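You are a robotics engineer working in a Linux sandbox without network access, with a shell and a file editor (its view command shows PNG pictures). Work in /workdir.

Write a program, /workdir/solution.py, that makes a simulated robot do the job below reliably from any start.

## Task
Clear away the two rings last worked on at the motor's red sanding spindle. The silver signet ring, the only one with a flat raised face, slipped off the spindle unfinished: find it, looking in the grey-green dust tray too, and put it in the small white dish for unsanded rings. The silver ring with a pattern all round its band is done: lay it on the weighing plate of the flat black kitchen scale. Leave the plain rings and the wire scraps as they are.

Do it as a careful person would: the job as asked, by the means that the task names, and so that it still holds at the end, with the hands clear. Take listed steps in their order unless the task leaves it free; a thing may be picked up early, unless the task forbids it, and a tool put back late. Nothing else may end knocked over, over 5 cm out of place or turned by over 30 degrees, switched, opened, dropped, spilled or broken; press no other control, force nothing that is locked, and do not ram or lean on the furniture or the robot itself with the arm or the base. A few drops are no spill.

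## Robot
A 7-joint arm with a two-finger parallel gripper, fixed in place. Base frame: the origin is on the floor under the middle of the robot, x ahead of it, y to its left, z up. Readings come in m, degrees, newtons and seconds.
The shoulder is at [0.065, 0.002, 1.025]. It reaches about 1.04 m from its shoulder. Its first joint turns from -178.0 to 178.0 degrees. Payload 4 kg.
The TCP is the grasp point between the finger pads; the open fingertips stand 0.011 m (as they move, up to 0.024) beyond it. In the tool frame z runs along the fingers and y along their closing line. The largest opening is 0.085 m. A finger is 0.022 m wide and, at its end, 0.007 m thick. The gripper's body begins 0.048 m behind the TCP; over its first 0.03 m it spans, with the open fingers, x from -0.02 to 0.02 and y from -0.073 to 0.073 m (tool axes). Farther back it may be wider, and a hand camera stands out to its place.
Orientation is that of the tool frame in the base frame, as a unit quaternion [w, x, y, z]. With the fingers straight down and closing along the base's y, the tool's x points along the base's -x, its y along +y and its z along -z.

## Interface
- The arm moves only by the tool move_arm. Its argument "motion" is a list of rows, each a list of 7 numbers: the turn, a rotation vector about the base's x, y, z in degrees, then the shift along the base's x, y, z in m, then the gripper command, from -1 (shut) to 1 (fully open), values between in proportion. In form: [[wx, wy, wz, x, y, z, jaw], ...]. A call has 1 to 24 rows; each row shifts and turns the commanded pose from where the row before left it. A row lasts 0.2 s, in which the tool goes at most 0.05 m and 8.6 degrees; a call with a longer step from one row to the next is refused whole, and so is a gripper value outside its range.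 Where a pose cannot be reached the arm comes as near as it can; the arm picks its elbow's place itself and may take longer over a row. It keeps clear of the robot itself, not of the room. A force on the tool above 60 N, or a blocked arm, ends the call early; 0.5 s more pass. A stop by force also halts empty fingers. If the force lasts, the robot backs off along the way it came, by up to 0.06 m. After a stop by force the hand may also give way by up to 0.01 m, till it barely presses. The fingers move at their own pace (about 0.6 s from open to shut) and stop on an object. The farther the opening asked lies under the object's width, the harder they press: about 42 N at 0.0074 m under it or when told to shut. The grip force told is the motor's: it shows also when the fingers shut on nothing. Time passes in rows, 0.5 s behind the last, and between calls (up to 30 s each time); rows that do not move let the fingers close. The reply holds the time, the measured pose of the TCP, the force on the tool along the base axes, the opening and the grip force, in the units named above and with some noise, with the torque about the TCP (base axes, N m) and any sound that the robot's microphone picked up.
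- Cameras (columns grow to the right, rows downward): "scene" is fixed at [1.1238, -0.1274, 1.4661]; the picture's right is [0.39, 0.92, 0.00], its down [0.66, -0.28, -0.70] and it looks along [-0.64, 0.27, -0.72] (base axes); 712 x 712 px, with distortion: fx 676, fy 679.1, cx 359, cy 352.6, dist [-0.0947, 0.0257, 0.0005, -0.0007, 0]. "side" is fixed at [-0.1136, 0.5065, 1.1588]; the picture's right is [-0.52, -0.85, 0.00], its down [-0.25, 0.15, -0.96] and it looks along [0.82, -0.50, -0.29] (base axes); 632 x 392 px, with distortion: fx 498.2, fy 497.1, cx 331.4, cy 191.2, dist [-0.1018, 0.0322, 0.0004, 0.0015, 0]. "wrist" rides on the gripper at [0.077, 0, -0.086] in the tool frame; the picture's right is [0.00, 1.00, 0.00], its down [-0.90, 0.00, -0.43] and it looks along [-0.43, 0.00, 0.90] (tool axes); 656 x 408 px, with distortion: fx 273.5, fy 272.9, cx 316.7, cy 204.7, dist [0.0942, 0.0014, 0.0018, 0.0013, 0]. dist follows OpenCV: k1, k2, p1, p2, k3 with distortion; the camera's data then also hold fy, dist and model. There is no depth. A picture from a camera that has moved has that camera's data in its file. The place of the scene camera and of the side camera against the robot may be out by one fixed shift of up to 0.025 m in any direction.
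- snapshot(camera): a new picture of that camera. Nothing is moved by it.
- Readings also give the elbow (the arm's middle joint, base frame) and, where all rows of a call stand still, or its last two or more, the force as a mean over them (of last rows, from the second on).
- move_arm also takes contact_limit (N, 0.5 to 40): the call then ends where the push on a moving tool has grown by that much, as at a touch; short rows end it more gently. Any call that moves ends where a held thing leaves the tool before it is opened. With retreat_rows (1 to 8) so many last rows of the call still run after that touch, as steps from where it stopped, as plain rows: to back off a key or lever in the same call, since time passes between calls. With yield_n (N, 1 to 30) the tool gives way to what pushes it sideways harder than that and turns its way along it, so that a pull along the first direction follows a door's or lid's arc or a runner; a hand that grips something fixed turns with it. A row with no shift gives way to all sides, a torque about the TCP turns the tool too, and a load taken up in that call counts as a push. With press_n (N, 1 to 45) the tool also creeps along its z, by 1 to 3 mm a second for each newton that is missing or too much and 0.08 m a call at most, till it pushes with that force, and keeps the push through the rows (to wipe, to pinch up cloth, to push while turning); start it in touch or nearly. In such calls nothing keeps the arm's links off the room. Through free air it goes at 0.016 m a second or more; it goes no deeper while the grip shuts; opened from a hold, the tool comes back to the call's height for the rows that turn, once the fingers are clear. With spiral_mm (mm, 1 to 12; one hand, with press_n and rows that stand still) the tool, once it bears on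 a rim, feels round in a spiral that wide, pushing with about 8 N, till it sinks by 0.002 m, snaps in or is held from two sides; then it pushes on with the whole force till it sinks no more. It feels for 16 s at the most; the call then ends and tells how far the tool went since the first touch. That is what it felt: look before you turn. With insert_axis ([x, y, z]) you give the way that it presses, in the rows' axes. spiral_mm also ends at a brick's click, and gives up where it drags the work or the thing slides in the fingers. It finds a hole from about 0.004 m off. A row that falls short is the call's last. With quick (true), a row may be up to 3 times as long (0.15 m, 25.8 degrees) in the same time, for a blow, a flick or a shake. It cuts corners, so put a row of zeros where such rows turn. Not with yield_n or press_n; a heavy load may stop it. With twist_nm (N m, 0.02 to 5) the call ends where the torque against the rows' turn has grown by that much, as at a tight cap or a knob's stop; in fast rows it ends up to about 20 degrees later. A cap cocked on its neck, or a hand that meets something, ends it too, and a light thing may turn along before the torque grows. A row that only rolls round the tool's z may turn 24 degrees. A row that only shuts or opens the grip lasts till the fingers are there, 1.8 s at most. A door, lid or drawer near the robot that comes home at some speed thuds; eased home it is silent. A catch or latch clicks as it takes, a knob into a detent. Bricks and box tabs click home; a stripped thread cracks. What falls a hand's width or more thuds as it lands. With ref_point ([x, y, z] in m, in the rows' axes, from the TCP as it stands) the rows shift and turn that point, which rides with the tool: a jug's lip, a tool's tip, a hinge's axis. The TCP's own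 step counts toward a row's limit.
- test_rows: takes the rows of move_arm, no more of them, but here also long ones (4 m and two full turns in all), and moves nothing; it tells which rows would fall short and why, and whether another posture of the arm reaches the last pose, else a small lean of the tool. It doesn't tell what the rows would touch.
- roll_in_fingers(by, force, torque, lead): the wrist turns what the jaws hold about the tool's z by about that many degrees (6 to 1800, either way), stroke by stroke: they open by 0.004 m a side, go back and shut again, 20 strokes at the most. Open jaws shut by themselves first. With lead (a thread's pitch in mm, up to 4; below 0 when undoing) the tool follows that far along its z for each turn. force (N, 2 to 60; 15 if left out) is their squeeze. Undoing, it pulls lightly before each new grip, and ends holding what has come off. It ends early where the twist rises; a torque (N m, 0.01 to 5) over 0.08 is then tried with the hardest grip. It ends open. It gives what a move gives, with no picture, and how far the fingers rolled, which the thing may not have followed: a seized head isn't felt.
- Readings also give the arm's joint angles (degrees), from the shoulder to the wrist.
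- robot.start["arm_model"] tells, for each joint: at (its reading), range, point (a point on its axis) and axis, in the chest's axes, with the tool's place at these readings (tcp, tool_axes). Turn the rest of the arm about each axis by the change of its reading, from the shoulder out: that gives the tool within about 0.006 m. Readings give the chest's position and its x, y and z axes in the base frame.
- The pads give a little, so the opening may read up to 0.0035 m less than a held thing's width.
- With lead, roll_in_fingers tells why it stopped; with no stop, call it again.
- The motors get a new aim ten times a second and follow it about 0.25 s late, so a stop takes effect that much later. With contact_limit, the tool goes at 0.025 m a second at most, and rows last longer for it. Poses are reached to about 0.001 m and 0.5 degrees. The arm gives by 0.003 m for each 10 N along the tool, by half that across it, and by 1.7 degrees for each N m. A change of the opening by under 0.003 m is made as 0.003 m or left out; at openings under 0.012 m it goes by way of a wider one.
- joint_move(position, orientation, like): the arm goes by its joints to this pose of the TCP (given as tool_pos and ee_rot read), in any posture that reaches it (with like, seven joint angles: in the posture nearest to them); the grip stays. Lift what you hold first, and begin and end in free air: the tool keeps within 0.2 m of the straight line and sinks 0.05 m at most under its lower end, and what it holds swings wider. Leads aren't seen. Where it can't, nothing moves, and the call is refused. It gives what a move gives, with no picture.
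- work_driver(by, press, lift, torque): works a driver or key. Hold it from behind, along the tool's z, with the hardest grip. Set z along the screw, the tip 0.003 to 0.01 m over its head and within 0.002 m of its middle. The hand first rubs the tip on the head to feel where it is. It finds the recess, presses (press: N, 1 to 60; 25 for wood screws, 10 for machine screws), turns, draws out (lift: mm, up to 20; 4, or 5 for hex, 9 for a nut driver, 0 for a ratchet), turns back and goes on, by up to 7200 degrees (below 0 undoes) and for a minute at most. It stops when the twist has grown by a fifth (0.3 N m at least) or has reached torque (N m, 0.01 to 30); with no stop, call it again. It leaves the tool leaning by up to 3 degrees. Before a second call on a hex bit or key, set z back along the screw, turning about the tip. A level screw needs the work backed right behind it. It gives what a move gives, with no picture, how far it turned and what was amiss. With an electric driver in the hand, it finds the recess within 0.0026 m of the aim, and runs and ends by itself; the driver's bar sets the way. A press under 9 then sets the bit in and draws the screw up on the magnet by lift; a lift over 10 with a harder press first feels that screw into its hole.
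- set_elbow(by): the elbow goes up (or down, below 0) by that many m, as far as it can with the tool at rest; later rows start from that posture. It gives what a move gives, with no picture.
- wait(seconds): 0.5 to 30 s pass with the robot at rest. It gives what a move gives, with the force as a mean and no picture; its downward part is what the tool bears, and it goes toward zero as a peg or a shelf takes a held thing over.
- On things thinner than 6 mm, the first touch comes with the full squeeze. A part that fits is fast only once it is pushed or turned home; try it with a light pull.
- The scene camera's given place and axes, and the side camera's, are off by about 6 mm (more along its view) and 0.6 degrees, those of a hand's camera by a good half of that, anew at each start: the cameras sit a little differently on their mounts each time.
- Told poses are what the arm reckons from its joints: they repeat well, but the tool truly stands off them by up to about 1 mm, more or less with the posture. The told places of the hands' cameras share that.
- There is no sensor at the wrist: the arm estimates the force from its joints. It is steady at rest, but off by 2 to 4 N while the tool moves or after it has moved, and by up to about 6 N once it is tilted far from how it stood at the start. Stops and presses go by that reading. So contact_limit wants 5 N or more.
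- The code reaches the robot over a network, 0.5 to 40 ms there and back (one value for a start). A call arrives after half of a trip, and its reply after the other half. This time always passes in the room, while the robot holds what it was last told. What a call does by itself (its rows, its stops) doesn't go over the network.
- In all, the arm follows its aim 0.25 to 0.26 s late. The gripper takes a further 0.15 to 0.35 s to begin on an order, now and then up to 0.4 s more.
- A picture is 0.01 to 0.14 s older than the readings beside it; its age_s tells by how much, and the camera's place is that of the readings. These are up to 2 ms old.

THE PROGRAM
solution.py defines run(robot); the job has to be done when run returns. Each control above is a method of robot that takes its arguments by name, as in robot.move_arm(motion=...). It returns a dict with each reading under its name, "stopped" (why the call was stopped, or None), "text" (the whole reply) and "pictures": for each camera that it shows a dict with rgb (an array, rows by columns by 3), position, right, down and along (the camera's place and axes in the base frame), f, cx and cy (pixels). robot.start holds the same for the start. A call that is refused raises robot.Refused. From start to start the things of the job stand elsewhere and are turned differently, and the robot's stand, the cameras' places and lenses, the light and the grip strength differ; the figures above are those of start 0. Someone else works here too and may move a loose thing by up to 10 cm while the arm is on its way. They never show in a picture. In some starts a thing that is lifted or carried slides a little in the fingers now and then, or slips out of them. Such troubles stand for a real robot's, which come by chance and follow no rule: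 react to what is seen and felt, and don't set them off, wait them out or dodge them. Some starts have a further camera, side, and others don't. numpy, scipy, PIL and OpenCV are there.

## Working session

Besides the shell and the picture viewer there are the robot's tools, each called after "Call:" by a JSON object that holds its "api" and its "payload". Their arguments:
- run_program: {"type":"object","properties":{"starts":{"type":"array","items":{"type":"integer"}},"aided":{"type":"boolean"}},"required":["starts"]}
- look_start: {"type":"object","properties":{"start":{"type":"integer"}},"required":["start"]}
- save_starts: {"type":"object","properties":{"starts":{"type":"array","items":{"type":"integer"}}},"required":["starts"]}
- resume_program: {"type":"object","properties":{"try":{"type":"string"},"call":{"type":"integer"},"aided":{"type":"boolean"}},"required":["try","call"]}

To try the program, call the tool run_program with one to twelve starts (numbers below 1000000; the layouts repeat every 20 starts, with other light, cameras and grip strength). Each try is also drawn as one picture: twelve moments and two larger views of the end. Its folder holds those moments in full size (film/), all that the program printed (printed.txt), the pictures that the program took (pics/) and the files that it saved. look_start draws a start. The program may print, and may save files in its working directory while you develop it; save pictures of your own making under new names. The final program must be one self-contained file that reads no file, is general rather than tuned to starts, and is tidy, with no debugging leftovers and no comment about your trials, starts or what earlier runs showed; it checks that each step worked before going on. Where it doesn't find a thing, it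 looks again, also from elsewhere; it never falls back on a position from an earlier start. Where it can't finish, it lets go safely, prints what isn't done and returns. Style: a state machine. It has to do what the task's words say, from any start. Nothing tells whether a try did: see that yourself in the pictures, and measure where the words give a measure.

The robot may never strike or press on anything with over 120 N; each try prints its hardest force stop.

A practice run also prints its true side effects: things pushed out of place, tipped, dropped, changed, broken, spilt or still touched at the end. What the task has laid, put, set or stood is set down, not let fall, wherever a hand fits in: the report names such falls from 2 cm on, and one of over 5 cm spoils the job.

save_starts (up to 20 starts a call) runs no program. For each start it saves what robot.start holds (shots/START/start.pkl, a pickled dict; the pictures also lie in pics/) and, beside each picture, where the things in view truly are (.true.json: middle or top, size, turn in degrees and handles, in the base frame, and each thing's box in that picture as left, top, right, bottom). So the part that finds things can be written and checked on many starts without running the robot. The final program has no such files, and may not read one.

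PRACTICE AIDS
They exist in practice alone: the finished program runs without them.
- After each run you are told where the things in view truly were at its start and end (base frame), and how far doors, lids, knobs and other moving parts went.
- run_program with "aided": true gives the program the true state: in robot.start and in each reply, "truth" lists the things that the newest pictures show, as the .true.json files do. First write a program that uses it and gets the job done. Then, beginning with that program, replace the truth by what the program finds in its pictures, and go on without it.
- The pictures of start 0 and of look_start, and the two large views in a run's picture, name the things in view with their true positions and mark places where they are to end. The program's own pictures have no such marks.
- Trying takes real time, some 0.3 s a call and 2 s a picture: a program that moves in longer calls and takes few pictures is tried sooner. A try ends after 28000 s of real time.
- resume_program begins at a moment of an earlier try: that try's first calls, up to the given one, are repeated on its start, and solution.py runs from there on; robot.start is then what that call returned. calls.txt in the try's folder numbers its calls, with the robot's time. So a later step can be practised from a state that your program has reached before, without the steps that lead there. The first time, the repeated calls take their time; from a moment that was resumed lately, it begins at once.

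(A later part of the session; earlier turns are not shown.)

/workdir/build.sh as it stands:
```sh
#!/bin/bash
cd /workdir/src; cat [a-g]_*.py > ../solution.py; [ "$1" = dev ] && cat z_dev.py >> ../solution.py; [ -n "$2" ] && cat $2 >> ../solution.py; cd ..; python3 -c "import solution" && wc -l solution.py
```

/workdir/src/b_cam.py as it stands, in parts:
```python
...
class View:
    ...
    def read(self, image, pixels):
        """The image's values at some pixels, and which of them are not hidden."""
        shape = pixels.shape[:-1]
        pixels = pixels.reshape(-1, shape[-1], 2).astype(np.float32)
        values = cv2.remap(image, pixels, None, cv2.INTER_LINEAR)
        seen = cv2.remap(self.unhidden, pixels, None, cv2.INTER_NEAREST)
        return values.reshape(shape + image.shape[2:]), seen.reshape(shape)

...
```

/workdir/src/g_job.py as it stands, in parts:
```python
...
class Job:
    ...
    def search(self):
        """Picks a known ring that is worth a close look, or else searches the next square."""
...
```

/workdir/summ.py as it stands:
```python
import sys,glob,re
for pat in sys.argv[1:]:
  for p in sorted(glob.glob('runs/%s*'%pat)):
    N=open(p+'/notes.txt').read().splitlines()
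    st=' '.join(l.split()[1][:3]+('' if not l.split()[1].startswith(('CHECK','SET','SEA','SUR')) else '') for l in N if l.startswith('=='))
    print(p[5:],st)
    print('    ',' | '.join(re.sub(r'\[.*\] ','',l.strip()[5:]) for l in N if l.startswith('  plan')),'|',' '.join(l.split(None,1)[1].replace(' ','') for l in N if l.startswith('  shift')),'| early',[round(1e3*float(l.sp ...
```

```bash
cd /workdir && grep -h RSS runs/023*/notes.txt | tr '\n' ' '; echo; python3 summ.py 023 | cut -c1-330; python3 - <<'E'
import glob,re
for p in sorted(glob.glob('runs/02[23]*/notes.txt')):
    out=[];cur=None
    blocks=open(p).read().split('== ')[1:]
    for b in blocks:
        h=b.split('\n')[0]
        if h.startswith(('EXAMINE','CHECK_GOAL')):
            key='sd' if 'signet' in h else 'pd'
            d=sorted((float(re.search(key+r'([\d.]+)',l).group(1)),float(re.search(r'sc([\d.]+)',l).group(1))) for l in b.split('\n') if ' sc0' in l or ' sc1' in l)
            if d: out.append(h[:1]+key[0]+':'+'/'.join('%.1f'%x[0] for x in d[:2])+('(%.2f)'%d[0][1] if d[0][0]<3 else ''))
    sv=[l.split('box ')[1].split('[')[0].split()[-1] for l in blocks[1].split('\n') if '  box' in l]
    print(p[14:20],' '.join(out),'| survey',' '.join(sv))
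E
```

```text
RSS MB 305 RSS MB 309 RSS MB 303 RSS MB 306 RSS MB 305 RSS MB 305 RSS MB 303 RSS MB 305 
023_start20340 REA SUR TAK NEX CHE SEA EXA GRA CAR SET CHE NEX CHE SEA EXA GRA CAR SET CHE NEX CHE NEX LEA
     yaw 26 pitch 0 0.036 gap 12.0 | yaw -14 pitch 10 0.034 gap 4.3 | yaw -50 pitch -10 0.036 gap 7.2 | yaw -6 pitch -10 0.034 gap 49.5 | [-0.1-0.40.] [0.2-0.50.] | early [-2.1, 0.4] hb ['0.95', '0.74']
023_start21461 REA SUR TAK NEX CHE SEA EXA GRA CAR SET CHE NEX CHE SEA EXA GRA CAR SET CHE NEX CHE NEX LEA
     yaw 27 pitch 0 0.036 gap 10.8 | yaw 9 pitch 0 0.034 gap 4.8 | yaw 68 pitch 0 0.036 gap 8.2 | yaw -14 pitch 0 0.034 gap 49.0 | [-0.20.20.] [0.30.60.] | early [0.6, -1.3] hb ['0.96', '0.82']
023_start22582 REA SUR TAK NEX CHE SEA EXA GRA CAR SET CHE NEX CHE SEA EXA GRA CAR SET CHE NEX CHE NEX LEA
     yaw 26 pitch 0 0.036 gap 11.5 | yaw -14 pitch 0 0.034 gap 5.4 | yaw 104 pitch 10 0.036 gap 7.6 | yaw 72 pitch 10 0.034 gap 54.9 | [0.2-0.20.] [0.1-0.30.] | early [-0.9, 0.2] hb ['0.85', '0.50']
023_start23603 REA SUR TAK NEX CHE SEA EXA GRA CAR SET CHE NEX CHE SEA EXA GRA CAR SET CHE NEX CHE NEX LEA
     yaw 30 pitch 0 0.036 gap 8.0 | yaw 24 pitch 0 0.034 gap 4.0 | yaw 60 pitch 0 0.036 gap 9.1 | yaw 58 pitch 0 0.034 gap 56.8 | [0.4-0.30.] [-0.1-0.0.] | early [-0.6, 0.3] hb ['0.94', '0.49']
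023_start24724 REA SUR TAK NEX CHE SEA EXA GRA CAR SET CHE NEX CHE SEA EXA GRA CAR SET CHE NEX CHE NEX LEA
     yaw 30 pitch 0 0.036 gap 8.0 | yaw 80 pitch 10 0.034 gap 6.0 | yaw 59 pitch 0 0.036 gap 9.9 | yaw -12 pitch 0 0.034 gap 49.2 | [-0.20.0.] [0.2-0.0.] | early [-0.4, 0.3] hb ['0.94', '0.71']
023_start25845 REA SUR TAK NEX CHE SEA EXA GRA CAR SET CHE NEX CHE SEA EXA GRA CAR SET CHE NEX CHE NEX LEA
     yaw 26 pitch 0 0.036 gap 11.0 | yaw -49 pitch 0 0.034 gap 5.4 | yaw -66 pitch 0 0.036 gap 9.5 | yaw -63 pitch 0 0.034 gap 57.2 | [0.1-0.10.] [-0.0.10.] | early [1.1, 0.2] hb ['0.88', '0.61']
023_start26966 REA SUR TAK NEX CHE SEA EXA GRA CAR SET CHE NEX CHE SEA EXA GRA CAR SET CHE NEX CHE NEX LEA
     yaw 27 pitch 0 0.036 gap 10.8 | yaw 6 pitch 0 0.034 gap 5.8 | yaw 48 pitch 0 0.036 gap 8.1 | yaw -14 pitch 0 0.034 gap 49.2 | [-0.30.20.] [0.1-0.10.] | early [-0.8, 0.1] hb ['0.94', '0.75']
023_start27087 REA SUR TAK NEX CHE SEA EXA GRA CAR SET CHE NEX CHE SEA EXA GRA CAR SET CHE NEX CHE NEX LEA
     yaw 26 pitch 0 0.036 gap 11.3 | yaw -78 pitch 0 0.034 gap 5.8 | yaw 54 pitch 0 0.036 gap 8.1 | yaw -18 pitch 0 0.034 gap 49.0 | [0.10.10.] [-0.0.10.] | early [-0.2, -2.5] hb ['0.98', '0.72']
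116005 Cs:7.7/11.8 Es:0.1(0.92) Es:1.8(0.93) Es:0.6(0.95) Cs:0.5/6.9(0.61) Ep:0.6/5.7(0.82) Cp:0.7(1.00) Cs:0.5/6.8(0.61) | survey 0.90 0.83 0.64 0.64 0.80
116012 Cs:7.1/10.3 Es:0.5(0.99) Es:0.9(0.98) Es:0.6(1.00) Cs:1.0/5.6(0.76) Ep:0.7/6.1(0.94) Cp:0.2(1.00) Cs:1.0/5.7(0.75) | survey 0.94 0.85 0.66 0.61 0.80
117013 Cs:7.0/10.6 Es:0.2(0.99) Cs:0.1/7.4(0.58) Ep:0.2/6.4(0.96) Ep:0.2/5.5(0.83) Ep:0.2/6.0(0.94) Cp:0.2(1.00) Cs:0.0/6.4(0.67) | survey 0.89 0.84 0.62 0.61 0.81
119009 Cs:7.6/11.6 Es:0.1(0.97) Cs:0.6/6.7(0.84) Ep:0.4/6.2(0.96) Cp:0.3(1.00) Cs:0.3/7.0(0.80) | survey 0.88 0.84 0.60 0.58 0.79
133016 Cs:7.5/11.2 Es:0.1(0.99) Es:0.3(0.98) Es:0.7(0.99) Cs:1.0/7.5(0.95) Ep:0.4/5.2(0.94) Cp:0.0(1.00) Cs:1.5/6.2(0.97) | survey 0.87 0.84 0.61 0.68 0.81
134003 Cs:6.5/11.0 Es:0.2(0.94) Es:0.8(0.98) Es:0.5(0.98) Cs:0.0/6.4(0.60) Ep:0.1/5.8(0.83) Cp:0.4(1.00) Cs:0.4/5.8(0.58) | survey 0.90 0.86 0.65 0.64 0.79
20340/ Cs:7.5/11.5 Es:0.1(0.91) Cs:0.7/7.8(0.85) Ep:0.3/5.6(0.92) Cp:0.1(1.00) Cs:0.5/7.3(0.85) | survey 0.90 0.83 0.61 0.67 0.80
21461/ Cs:4.6/11.3 Es:0.3(0.96) Cs:1.5/6.2(0.51) Ep:0.4/5.9(0.85) Cp:0.2(1.00) Cs:0.8/6.3(0.52) | survey 0.90 0.88 0.62 0.58 0.79
22582/ Cs:7.4/11.8 Es:0.2(0.96) Cs:0.7/7.4(0.52) Ep:0.1/4.7(0.96) Cp:0.5(1.00) Cs:1.4/7.8(0.59) | survey 0.88 0.86 0.66 0.65 0.83
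23603/ Cs:6.7/11.7 Es:0.0(0.99) Cs:1.2/7.3(0.71) Ep:0.2/5.6(0.89) Cp:0.0(1.00) Cs:0.8/6.6(0.63) | survey 0.88 0.86 0.64 0.62 0.81
24724/ Cs:7.7/11.2 Es:0.3(0.99) Cs:1.0/7.0(0.68) Ep:0.2/5.2(0.90) Cp:0.0(1.00) Cs:0.8/7.2(0.73) | survey 0.90 0.83 0.69 0.60 0.83
25845/ Cs:7.1/11.7 Es:0.2(0.96) Cs:1.3/7.0(0.88) Ep:0.5/5.7(0.91) Cp:0.2(1.00) Cs:0.9/8.2(0.87) | survey 0.94 0.87 0.72 0.65 0.78
26966/ Cs:7.6/10.6 Es:0.1(0.97) Cs:0.8/7.7(0.55) Ep:0.2/6.0(0.88) Cp:0.1(1.00) Cs:0.9/7.9(0.58) | survey 0.92 0.83 0.61 0.53 0.82
27087/ Cs:7.4/11.4 Es:0.1(0.99) Cs:0.6/7.3(0.84) Ep:0.2/6.0(0.96) Cp:0.3(1.00) Cs:0.7/7.5(0.86) | survey 0.88 0.80 0.67 0.56 0.83
```

```bash
cd /workdir && ./build.sh && md5sum solution.py && grep -nE "open\(|pickle|np\.(save|load)|truth|imwrite|imread|import os|time\.|start [0-9]|trial|debug|TODO" solution.py; awk 'length>120' solution.py | wc -l; grep -n "print(" solution.py; tail -8 solution.py; sed -n 1,24p solution.py
```

```text
1462 solution.py
b698ff705e1ed31b4edea90aa1cadadb  solution.py
0
1145:                print(f"{state.name.lower()}: {trouble}")
1152:            print(f"{'done' if errand.done else 'NOT done'}: the {errand.name} to the {errand.goal.name}")
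1266:                    print(f"survey: {trouble}")
1327:            print(f"search: the {self.errand.name} was not found")
                              contact_limit=6)
            self.let_go()
        self.travel(self.survey_poses(SURVEYS[0])[3], FULLY_OPEN)
        return State.END


def run(robot):
    Job(robot).run()
"""Puts the signet ring in the white dish, then lays the patterned ring on the kitchen scale.

Everything is found with the hand's camera. A survey finds the bench and the larger things on it. For each ring the
state machine then looks at the goal, searches for the ring, examines it from close by, grasps it, carries it low over
the bench, sets it down by touch and looks at the goal again. A step that fails leads to the state RECOVER.

Lengths are in metres and angles in degrees.
"""
import itertools
from contextlib import suppress
from dataclasses import dataclass, field, replace
from enum import Enum, auto
from functools import cached_property
from typing import Callable

import cv2
import numpy as np
from scipy import ndimage, optimize
from scipy.spatial.transform import Rotation

UP = np.array([0.0, 0.0, 1.0])
FINGERS_DOWN = np.diag([1.0, -1.0, -1.0])
FULLY_OPEN = 0.085
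```

Call:
{"api": "run_program", "payload": {"starts": [31208,32329,33450,34571,35692,36713], "aided": false}}

```text
start 31208: the program ran to its end; ended at 241 s after 121 calls; force stops 0; side effects: none; picture: runs/024_start31208/film.png
truly, at the start (base frame, m): large polished silver signet ring middle [0.539, 0.37, 0.77], turned -90.0 degrees; casting dish middle [0.675, 0.079, 0.769], turned 169.0 degrees; large patterned polished silver ring middle [0.47, 0.25, 0.767], turned -90.0 degrees; kitchen scale pan top [0.508, -0.111, 0.778], turned -94.0 degrees; sanding spindle middle [0.461, 0.418, 0.845], turned to 0.0 degrees (shut 0.0, open 360.0); small narrow plain cast silver ring middle [0.402, 0.342, 0.764], turned -90.0 degrees; brown wire scrap middle [0.445, 0.357, 0.765], turned -90.0 degrees; mid-size wide plain polished silver ring middle [0.455, 0.209, 0.772], turned -167.0 degrees; wire scrap middle [0.45, 0.398, 0.765], turned -90.0 degrees; mid-size wide plain polished silver ring middle [0.456, 0.197, 0.766], turned 147.0 degrees; wire scrap middle [0.448, 0.435, 0.765], turned -90.0 degrees; small narrow plain cast silver ring middle [0.503, 0.246, 0.765], turned -90.0 degrees; mid-size wide plain cast silver ring middle [0.482, 0.187, 0.765], turned -90.0 degrees; dust tray middle [0.529, 0.379, 0.783], turned -87.0 degrees; wire scrap middle [0.505, 0.428, 0.765], turned -90.0 degrees; upper newspaper sheet middle [0.54, 0.318, 0.761], its own corners [[0.343, 0.485, 0.761], [0.352, 0.141, 0.765], [0.737, 0.15, 0.764], [0.728, 0.495, 0.766]], 100% lying open
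truly, at the end (base frame, m): large polished silver signet ring middle [0.677, 0.066, 0.77], turned -39.0 degrees; casting dish middle [0.676, 0.079, 0.769], turned 169.0 degrees; large patterned polished silver ring middle [0.507, -0.112, 0.785], turned -56.0 degrees; kitchen scale pan top [0.508, -0.111, 0.778], turned -94.0 degrees; sanding spindle middle [0.461, 0.418, 0.845], turned to 0.0 degrees (shut 0.0, open 360.0); mid-size wide plain polished silver ring middle [0.455, 0.209, 0.772], turned -167.0 degrees; mid-size wide plain polished silver ring middle [0.456, 0.197, 0.766], turned 147.0 degrees; mid-size wide plain cast silver ring middle [0.482, 0.187, 0.765], turned -90.0 degrees; small narrow plain cast silver ring middle [0.503, 0.246, 0.765], turned -90.0 degrees; brown wire scrap middle [0.543, 0.259, 0.762], turned -90.0 degrees; upper newspaper sheet middle [0.54, 0.318, 0.761], its own corners [[0.343, 0.485, 0.761], [0.352, 0.141, 0.765], [0.737, 0.15, 0.764], [0.728, 0.495, 0.766]], 100% lying open; brown wire scrap middle [0.445, 0.357, 0.765], turned -90.0 degrees; lower newspaper sheet middle [0.542, 0.34, 0.76], its own corners [[0.345, 0.491, 0.76], [0.37, 0.162, 0.76], [0.738, 0.189, 0.761], [0.714, 0.518, 0.761]], 100% lying open; small narrow plain cast silver ring middle [0.402, 0.342, 0.764], turned -90.0 degrees; red polishing mop middle [0.635, 0.244, 0.769], turned -90.0 degrees; dust tray middle [0.529, 0.379, 0.783], turned -87.0 degrees
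truly, parts that move: sanding spindle turns from 0 (shut) to 360 (open) degrees: 0 at the start, 0 to 0 on the way, 0 at the end; kitchen scale tare button slides from 0 (shut) to 2 (open) mm: -0 at the start, -0 to -0 on the way, -0 at the end
done: the signet ring to the white dish
done: the patterned ring to the kitchen scale

start 32329: the program ran to its end; ended at 238 s after 121 calls; force stops 0; side effects: none; picture: runs/024_start32329/film.png
truly, at the start (base frame, m): large polished silver signet ring middle [0.489, 0.42, 0.77], turned -90.0 degrees; casting dish middle [0.713, 0.096, 0.769], turned -105.0 degrees; large patterned polished silver ring middle [0.393, 0.303, 0.767], turned -44.0 degrees; kitchen scale pan top [0.458, -0.061, 0.778], turned -94.0 degrees; sanding spindle middle [0.411, 0.468, 0.845], turned to 0.0 degrees (shut 0.0, open 360.0); small narrow plain cast silver ring middle [0.352, 0.392, 0.764], turned -90.0 degrees; brown wire scrap middle [0.395, 0.407, 0.765], turned -90.0 degrees; wire scrap middle [0.4, 0.449, 0.765], turned -90.0 degrees; wire scrap middle [0.398, 0.485, 0.765], turned -90.0 degrees; mid-size wide plain polished silver ring middle [0.405, 0.259, 0.772], turned -167.0 degrees; mid-size wide plain polished silver ring middle [0.406, 0.247, 0.766], turned 147.0 degrees; dust tray middle [0.479, 0.43, 0.783], turned -87.0 degrees; small narrow plain cast silver ring middle [0.453, 0.296, 0.765], turned -90.0 degrees; wire scrap middle [0.455, 0.478, 0.765], turned -90.0 degrees; mid-size wide plain cast silver ring middle [0.432, 0.237, 0.765], turned -90.0 degrees; upper newspaper sheet middle [0.49, 0.368, 0.761], its own corners [[0.293, 0.535, 0.761], [0.302, 0.191, 0.765], [0.687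, 0.2, 0.764], [0.678, 0.545, 0.766]], 100% lying open
truly, at the end (base frame, m): large polished silver signet ring middle [0.725, 0.097, 0.77], turned -128.0 degrees; casting dish middle [0.713, 0.096, 0.769], turned -105.0 degrees; large patterned polished silver ring middle [0.457, -0.062, 0.785], turned -104.0 degrees; kitchen scale pan top [0.458, -0.061, 0.778], turned -94.0 degrees; mid-size wide plain cast silver ring middle [0.432, 0.237, 0.765], turned -90.0 degrees; mid-size wide plain polished silver ring middle [0.405, 0.259, 0.772], turned -167.0 degrees; mid-size wide plain polished silver ring middle [0.406, 0.247, 0.766], turned 147.0 degrees; small narrow plain cast silver ring middle [0.453, 0.296, 0.765], turned -90.0 degrees; brown wire scrap middle [0.493, 0.309, 0.762], turned -90.0 degrees; red polishing mop middle [0.585, 0.294, 0.769], turned -90.0 degrees; paint brush middle [0.415, 0.105, 0.768], turned 6.0 degrees; sanding spindle middle [0.411, 0.468, 0.845], turned to 0.0 degrees (shut 0.0, open 360.0); upper newspaper sheet middle [0.49, 0.368, 0.761], its own corners [[0.293, 0.535, 0.761], [0.302, 0.191, 0.765], [0.687, 0.2, 0.764], [0.678, 0.545, 0.766]], 100% lying open; lower newspaper sheet middle [0.492, 0.39, 0.76], its own corners [[0.295, 0.541, 0.76], [0.319, 0.212, 0.76], [0.688, 0.239, 0.761], [0.664, 0.569, 0.761]], 100% lying open; dust tray middle [0.478, 0.429, 0.783], turned -87.0 degrees; brown wire scrap middle [0.395, 0.407, 0.765], turned -90.0 degrees
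truly, parts that move: sanding spindle turns from 0 (shut) to 360 (open) degrees: 0 at the start, 0 to 0 on the way, 0 at the end; kitchen scale tare button slides from 0 (shut) to 2 (open) mm: -0 at the start, -0 to -0 on the way, -0 at the end; table drawer slides from 0 (shut) to 330 (open) mm: 92 at the start, 92 to 92 on the way, 92 at the end
done: the signet ring to the white dish
done: the patterned ring to the kitchen scale

start 33450: the program ran to its end; ended at 239 s after 121 calls; force stops 0; side effects: none; picture: runs/024_start33450/film.png
truly, at the start (base frame, m): large polished silver signet ring middle [0.589, 0.32, 0.77], turned -90.0 degrees; casting dish middle [0.829, 0.001, 0.769], turned 16.0 degrees; large patterned polished silver ring middle [0.488, 0.203, 0.767], turned 9.0 degrees; kitchen scale pan top [0.558, -0.161, 0.778], turned -94.0 degrees; mid-size wide plain polished silver ring middle [0.505, 0.159, 0.772], turned -167.0 degrees; mid-size wide plain polished silver ring middle [0.506, 0.147, 0.766], turned 147.0 degrees; sanding spindle middle [0.511, 0.368, 0.845], turned to 0.0 degrees (shut 0.0, open 360.0); mid-size wide plain cast silver ring middle [0.532, 0.137, 0.765], turned -90.0 degrees; small narrow plain cast silver ring middle [0.452, 0.292, 0.764], turned -90.0 degrees; small narrow plain cast silver ring middle [0.553, 0.196, 0.765], turned -90.0 degrees; wire scrap middle [0.5, 0.349, 0.765], turned -90.0 degrees; paint brush middle [0.515, 0.005, 0.768], turned 6.0 degrees; upper newspaper sheet middle [0.59, 0.268, 0.761], its own corners [[0.393, 0.435, 0.761], [0.402, 0.091, 0.765], [0.787, 0.1, 0.764], [0.778, 0.445, 0.766]], 100% lying open; lower newspaper sheet middle [0.592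, 0.29, 0.76], its own corners [[0.395, 0.441, 0.76], [0.419, 0.112, 0.76], [0.788, 0.139, 0.761], [0.764, 0.469, 0.761]], 100% lying open; dust tray middle [0.579, 0.33, 0.783], turned -87.0 degrees; wire scrap middle [0.498, 0.385, 0.765], turned -90.0 degrees
truly, at the end (base frame, m): large polished silver signet ring middle [0.823, 0.007, 0.77], turned -101.0 degrees; casting dish middle [0.829, 0.001, 0.769], turned 17.0 degrees; large patterned polished silver ring middle [0.556, -0.162, 0.785], turned -65.0 degrees; kitchen scale pan top [0.558, -0.161, 0.778], turned -94.0 degrees; sanding spindle middle [0.511, 0.368, 0.845], turned to 0.0 degrees (shut 0.0, open 360.0); mid-size wide plain polished silver ring middle [0.505, 0.159, 0.772], turned -167.0 degrees; mid-size wide plain polished silver ring middle [0.506, 0.147, 0.766], turned 147.0 degrees; small narrow plain cast silver ring middle [0.553, 0.196, 0.765], turned -90.0 degrees; small narrow plain cast silver ring middle [0.452, 0.292, 0.764], turned -90.0 degrees; brown wire scrap middle [0.495, 0.307, 0.765], turned -90.0 degrees; mid-size wide plain cast silver ring middle [0.532, 0.137, 0.765], turned -90.0 degrees; brown wire scrap middle [0.593, 0.209, 0.762], turned -90.0 degrees; wire scrap middle [0.5, 0.349, 0.765], turned -90.0 degrees; dust tray middle [0.578, 0.33, 0.783], turned -87.0 degrees; upper newspaper sheet middle [0.59, 0.268, 0.761], its own corners [[0.393, 0.435, 0.761], [0.402, 0.091, 0.765], [0.787, 0.1, 0.764], [0.778, 0.445, 0.766]], 100% lying open; lower newspaper sheet middle [0.592, 0.29, 0.76], its own corners [[0.395, 0.441, 0.76], [0.419, 0.112, 0.76], [0.788, 0.139, 0.761], [0.764, 0.468, 0.761]], 100% lying open
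truly, parts that move: sanding spindle turns from 0 (shut) to 360 (open) degrees: 0 at the start, 0 to 0 on the way, 0 at the end; kitchen scale tare button slides from 0 (shut) to 2 (open) mm: -0 at the start, -0 to -0 on the way, -0 at the end; lock bolt slides from 0 (shut) to 14 (open) mm: -0 at the start, -0 to -0 on the way, -0 at the end; drawer key turns from 0 (shut) to 90 (open) degrees: -0 at the start, -0 to -0 on the way, -0 at the end; table drawer slides from 0 (shut) to 330 (open) mm: 92 at the start, 92 to 92 on the way, 92 at the end
done: the signet ring to the white dish
done: the patterned ring to the kitchen scale

start 34571: the program ran to its end; ended at 250 s after 122 calls; force stops 0; side effects: none; picture: runs/024_start34571/film.png
truly, at the start (base frame, m): large polished silver signet ring middle [0.589, 0.37, 0.77], turned -90.0 degrees; casting dish middle [0.799, 0.042, 0.769], turned -90.0 degrees; large patterned polished silver ring middle [0.52, 0.25, 0.767], turned -90.0 degrees; kitchen scale pan top [0.558, -0.111, 0.778], turned -94.0 degrees; kitchen scale tare button middle [0.45, -0.159, 0.779], slid to -0.0 (shut 0.0, open 0.002); kitchen scale middle [0.54, -0.11, 0.769], turned -94.0 degrees; paint brush middle [0.515, 0.055, 0.768], turned 6.0 degrees
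truly, at the end (base frame, m): large polished silver signet ring middle [0.811, 0.042, 0.77], turned -114.0 degrees; casting dish middle [0.799, 0.042, 0.769], turned -90.0 degrees; large patterned polished silver ring middle [0.557, -0.112, 0.785], turned -52.0 degrees; kitchen scale pan top [0.558, -0.111, 0.778], turned -94.0 degrees; mid-size wide plain polished silver ring middle [0.505, 0.209, 0.772], turned -167.0 degrees; sanding spindle middle [0.511, 0.418, 0.845], turned to 0.0 degrees (shut 0.0, open 360.0); mid-size wide plain polished silver ring middle [0.506, 0.197, 0.766], turned 147.0 degrees; mid-size wide plain cast silver ring middle [0.532, 0.187, 0.765], turned -90.0 degrees; small narrow plain cast silver ring middle [0.553, 0.246, 0.765], turned -90.0 degrees; small narrow plain cast silver ring middle [0.452, 0.342, 0.764], turned -90.0 degrees; brown wire scrap middle [0.593, 0.259, 0.762], turned -90.0 degrees; brown wire scrap middle [0.495, 0.357, 0.765], turned -90.0 degrees; upper newspaper sheet middle [0.59, 0.318, 0.761], its own corners [[0.393, 0.485, 0.761], [0.402, 0.141, 0.765], [0.787, 0.15, 0.764], [0.778, 0.495, 0.766]], 100% lying open; paint brush middle [0.515, 0.055, 0.768], turned 6.0 degrees; lower newspaper sheet middle [0.592, 0.34, 0.76], its own corners [[0.395, 0.491, 0.76], [0.42, 0.162, 0.76], [0.788, 0.189, 0.761], [0.764, 0.518, 0.761]], 100% lying open; dust tray middle [0.579, 0.379, 0.783], turned -87.0 degrees
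truly, parts that move: kitchen scale tare button slides from 0 (shut) to 2 (open) mm: -0 at the start, -0 to -0 on the way, -0 at the end; sanding spindle turns from 0 (shut) to 360 (open) degrees: 0 at the start, 0 to 0 on the way, 0 at the end; lock bolt slides from 0 (shut) to 14 (open) mm: -0 at the start, -0 to -0 on the way, -0 at the end
done: the signet ring to the white dish
done: the patterned ring to the kitchen scale

start 35692: the program ran to its end; ended at 243 s after 122 calls; force stops 0; side effects: none; picture: runs/024_start35692/film.png
truly, at the start (base frame, m): large polished silver signet ring middle [0.489, 0.37, 0.77], turned -90.0 degrees; casting dish middle [0.701, 0.029, 0.769], turned -14.0 degrees; large patterned polished silver ring middle [0.42, 0.25, 0.767], turned -90.0 degrees; kitchen scale pan top [0.458, -0.111, 0.778], turned -94.0 degrees; sanding spindle middle [0.411, 0.418, 0.845], turned to 0.0 degrees (shut 0.0, open 360.0); dust tray middle [0.479, 0.379, 0.783], turned -87.0 degrees; brown wire scrap middle [0.395, 0.357, 0.765], turned -90.0 degrees; upper newspaper sheet middle [0.49, 0.318, 0.761], its own corners [[0.293, 0.485, 0.761], [0.302, 0.141, 0.765], [0.687, 0.15, 0.764], [0.678, 0.495, 0.766]], 100% lying open; small narrow plain cast silver ring middle [0.453, 0.246, 0.765], turned -90.0 degrees; lower newspaper sheet middle [0.492, 0.34, 0.76], its own corners [[0.295, 0.491, 0.76], [0.32, 0.162, 0.76], [0.688, 0.189, 0.761], [0.664, 0.518, 0.761]], 100% lying open; brown wire scrap middle [0.493, 0.259, 0.762], turned -90.0 degrees; mid-size wide plain polished silver ring middle [0.405, 0.209, 0.772], turned -167.0 degrees; wire scrap middle [0.4, 0.398, 0.765], turned -90.0 degrees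; small narrow plain cast silver ring middle [0.352, 0.342, 0.764], turned -90.0 degrees; wire scrap middle [0.455, 0.428, 0.765], turned -90.0 degrees; mid-size wide plain polished silver ring middle [0.406, 0.197, 0.766], turned 147.0 degrees
truly, at the end (base frame, m): large polished silver signet ring middle [0.703, 0.043, 0.77], turned 139.0 degrees; casting dish middle [0.702, 0.029, 0.769], turned -14.0 degrees; large patterned polished silver ring middle [0.457, -0.112, 0.785], turned -48.0 degrees; kitchen scale pan top [0.458, -0.111, 0.778], turned -94.0 degrees; sanding spindle middle [0.411, 0.418, 0.845], turned to 0.0 degrees (shut 0.0, open 360.0); mid-size wide plain polished silver ring middle [0.405, 0.209, 0.772], turned -167.0 degrees; small narrow plain cast silver ring middle [0.453, 0.246, 0.765], turned -90.0 degrees; mid-size wide plain cast silver ring middle [0.432, 0.187, 0.765], turned -90.0 degrees; mid-size wide plain polished silver ring middle [0.406, 0.197, 0.766], turned 147.0 degrees; red polishing mop middle [0.585, 0.244, 0.769], turned -90.0 degrees; upper newspaper sheet middle [0.49, 0.318, 0.761], its own corners [[0.293, 0.485, 0.761], [0.302, 0.141, 0.765], [0.687, 0.15, 0.764], [0.678, 0.495, 0.766]], 100% lying open; lower newspaper sheet middle [0.492, 0.34, 0.76], its own corners [[0.295, 0.491, 0.76], [0.32, 0.162, 0.76], [0.688, 0.189, 0.761], [0.664, 0.518, 0.761]], 100% lying open; dust tray middle [0.479, 0.379, 0.783], turned -87.0 degrees; brown wire scrap middle [0.395, 0.357, 0.765], turned -90.0 degrees; paint brush middle [0.415, 0.055, 0.768], turned 6.0 degrees; small narrow plain cast silver ring middle [0.352, 0.342, 0.764], turned -90.0 degrees
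truly, parts that move: sanding spindle turns from 0 (shut) to 360 (open) degrees: 0 at the start, 0 to 0 on the way, 0 at the end; kitchen scale tare button slides from 0 (shut) to 2 (open) mm: -0 at the start, -0 to -0 on the way, -0 at the end; table drawer slides from 0 (shut) to 330 (open) mm: 92 at the start, 92 to 92 on the way, 92 at the end
done: the signet ring to the white dish
done: the patterned ring to the kitchen scale

start 36713: the program ran to its end; ended at 243 s after 122 calls; force stops 0; side effects: none; picture: runs/024_start36713/film.png
truly, at the start (base frame, m): large polished silver signet ring middle [0.489, 0.37, 0.77], turned -90.0 degrees; casting dish middle [0.628, 0.08, 0.769], turned -6.0 degrees; large patterned polished silver ring middle [0.42, 0.25, 0.767], turned -90.0 degrees; kitchen scale pan top [0.458, -0.111, 0.778], turned -94.0 degrees; sanding spindle middle [0.411, 0.418, 0.845], turned to 0.0 degrees (shut 0.0, open 360.0); small narrow plain cast silver ring middle [0.352, 0.342, 0.764], turned -90.0 degrees; brown wire scrap middle [0.395, 0.357, 0.765], turned -90.0 degrees; wire scrap middle [0.4, 0.399, 0.765], turned -90.0 degrees; mid-size wide plain polished silver ring middle [0.405, 0.209, 0.772], turned -167.0 degrees; wire scrap middle [0.398, 0.435, 0.765], turned -90.0 degrees; mid-size wide plain polished silver ring middle [0.406, 0.197, 0.766], turned 147.0 degrees; small narrow plain cast silver ring middle [0.453, 0.246, 0.765], turned -90.0 degrees; dust tray middle [0.479, 0.379, 0.783], turned -87.0 degrees; wire scrap middle [0.455, 0.428, 0.765], turned -90.0 degrees; upper newspaper sheet middle [0.49, 0.318, 0.761], its own corners [[0.293, 0.485, 0.761], [0.302, 0.141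, 0.765], [0.687, 0.15, 0.764], [0.678, 0.495, 0.766]], 100% lying open; mid-size wide plain cast silver ring middle [0.432, 0.187, 0.765], turned -90.0 degrees
truly, at the end (base frame, m): large polished silver signet ring middle [0.629, 0.092, 0.77], turned 151.0 degrees; casting dish middle [0.628, 0.08, 0.769], turned -6.0 degrees; large patterned polished silver ring middle [0.456, -0.112, 0.785], turned -55.0 degrees; kitchen scale pan top [0.458, -0.111, 0.778], turned -94.0 degrees; sanding spindle middle [0.411, 0.418, 0.845], turned to 0.0 degrees (shut 0.0, open 360.0); mid-size wide plain polished silver ring middle [0.405, 0.209, 0.772], turned -167.0 degrees; small narrow plain cast silver ring middle [0.453, 0.246, 0.765], turned -90.0 degrees; mid-size wide plain cast silver ring middle [0.432, 0.187, 0.765], turned -90.0 degrees; brown wire scrap middle [0.493, 0.259, 0.762], turned -90.0 degrees; mid-size wide plain polished silver ring middle [0.406, 0.197, 0.766], turned 147.0 degrees; red polishing mop middle [0.585, 0.244, 0.769], turned -90.0 degrees; upper newspaper sheet middle [0.49, 0.318, 0.761], its own corners [[0.293, 0.485, 0.761], [0.302, 0.141, 0.765], [0.687, 0.15, 0.764], [0.678, 0.495, 0.766]], 100% lying open; lower newspaper sheet middle [0.492, 0.34, 0.76], its own corners [[0.295, 0.491, 0.76], [0.319, 0.162, 0.76], [0.688, 0.189, 0.761], [0.664, 0.519, 0.761]], 100% lying open; dust tray middle [0.478, 0.38, 0.783], turned -87.0 degrees; brown wire scrap middle [0.395, 0.357, 0.765], turned -90.0 degrees; paint brush middle [0.415, 0.055, 0.768], turned 6.0 degrees
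truly, parts that move: sanding spindle turns from 0 (shut) to 360 (open) degrees: 0 at the start, 0 to 0 on the way, 0 at the end; kitchen scale tare button slides from 0 (shut) to 2 (open) mm: -0 at the start, -0 to -0 on the way, -0 at the end
done: the signet ring to the white dish
done: the patterned ring to the kitchen scale
```

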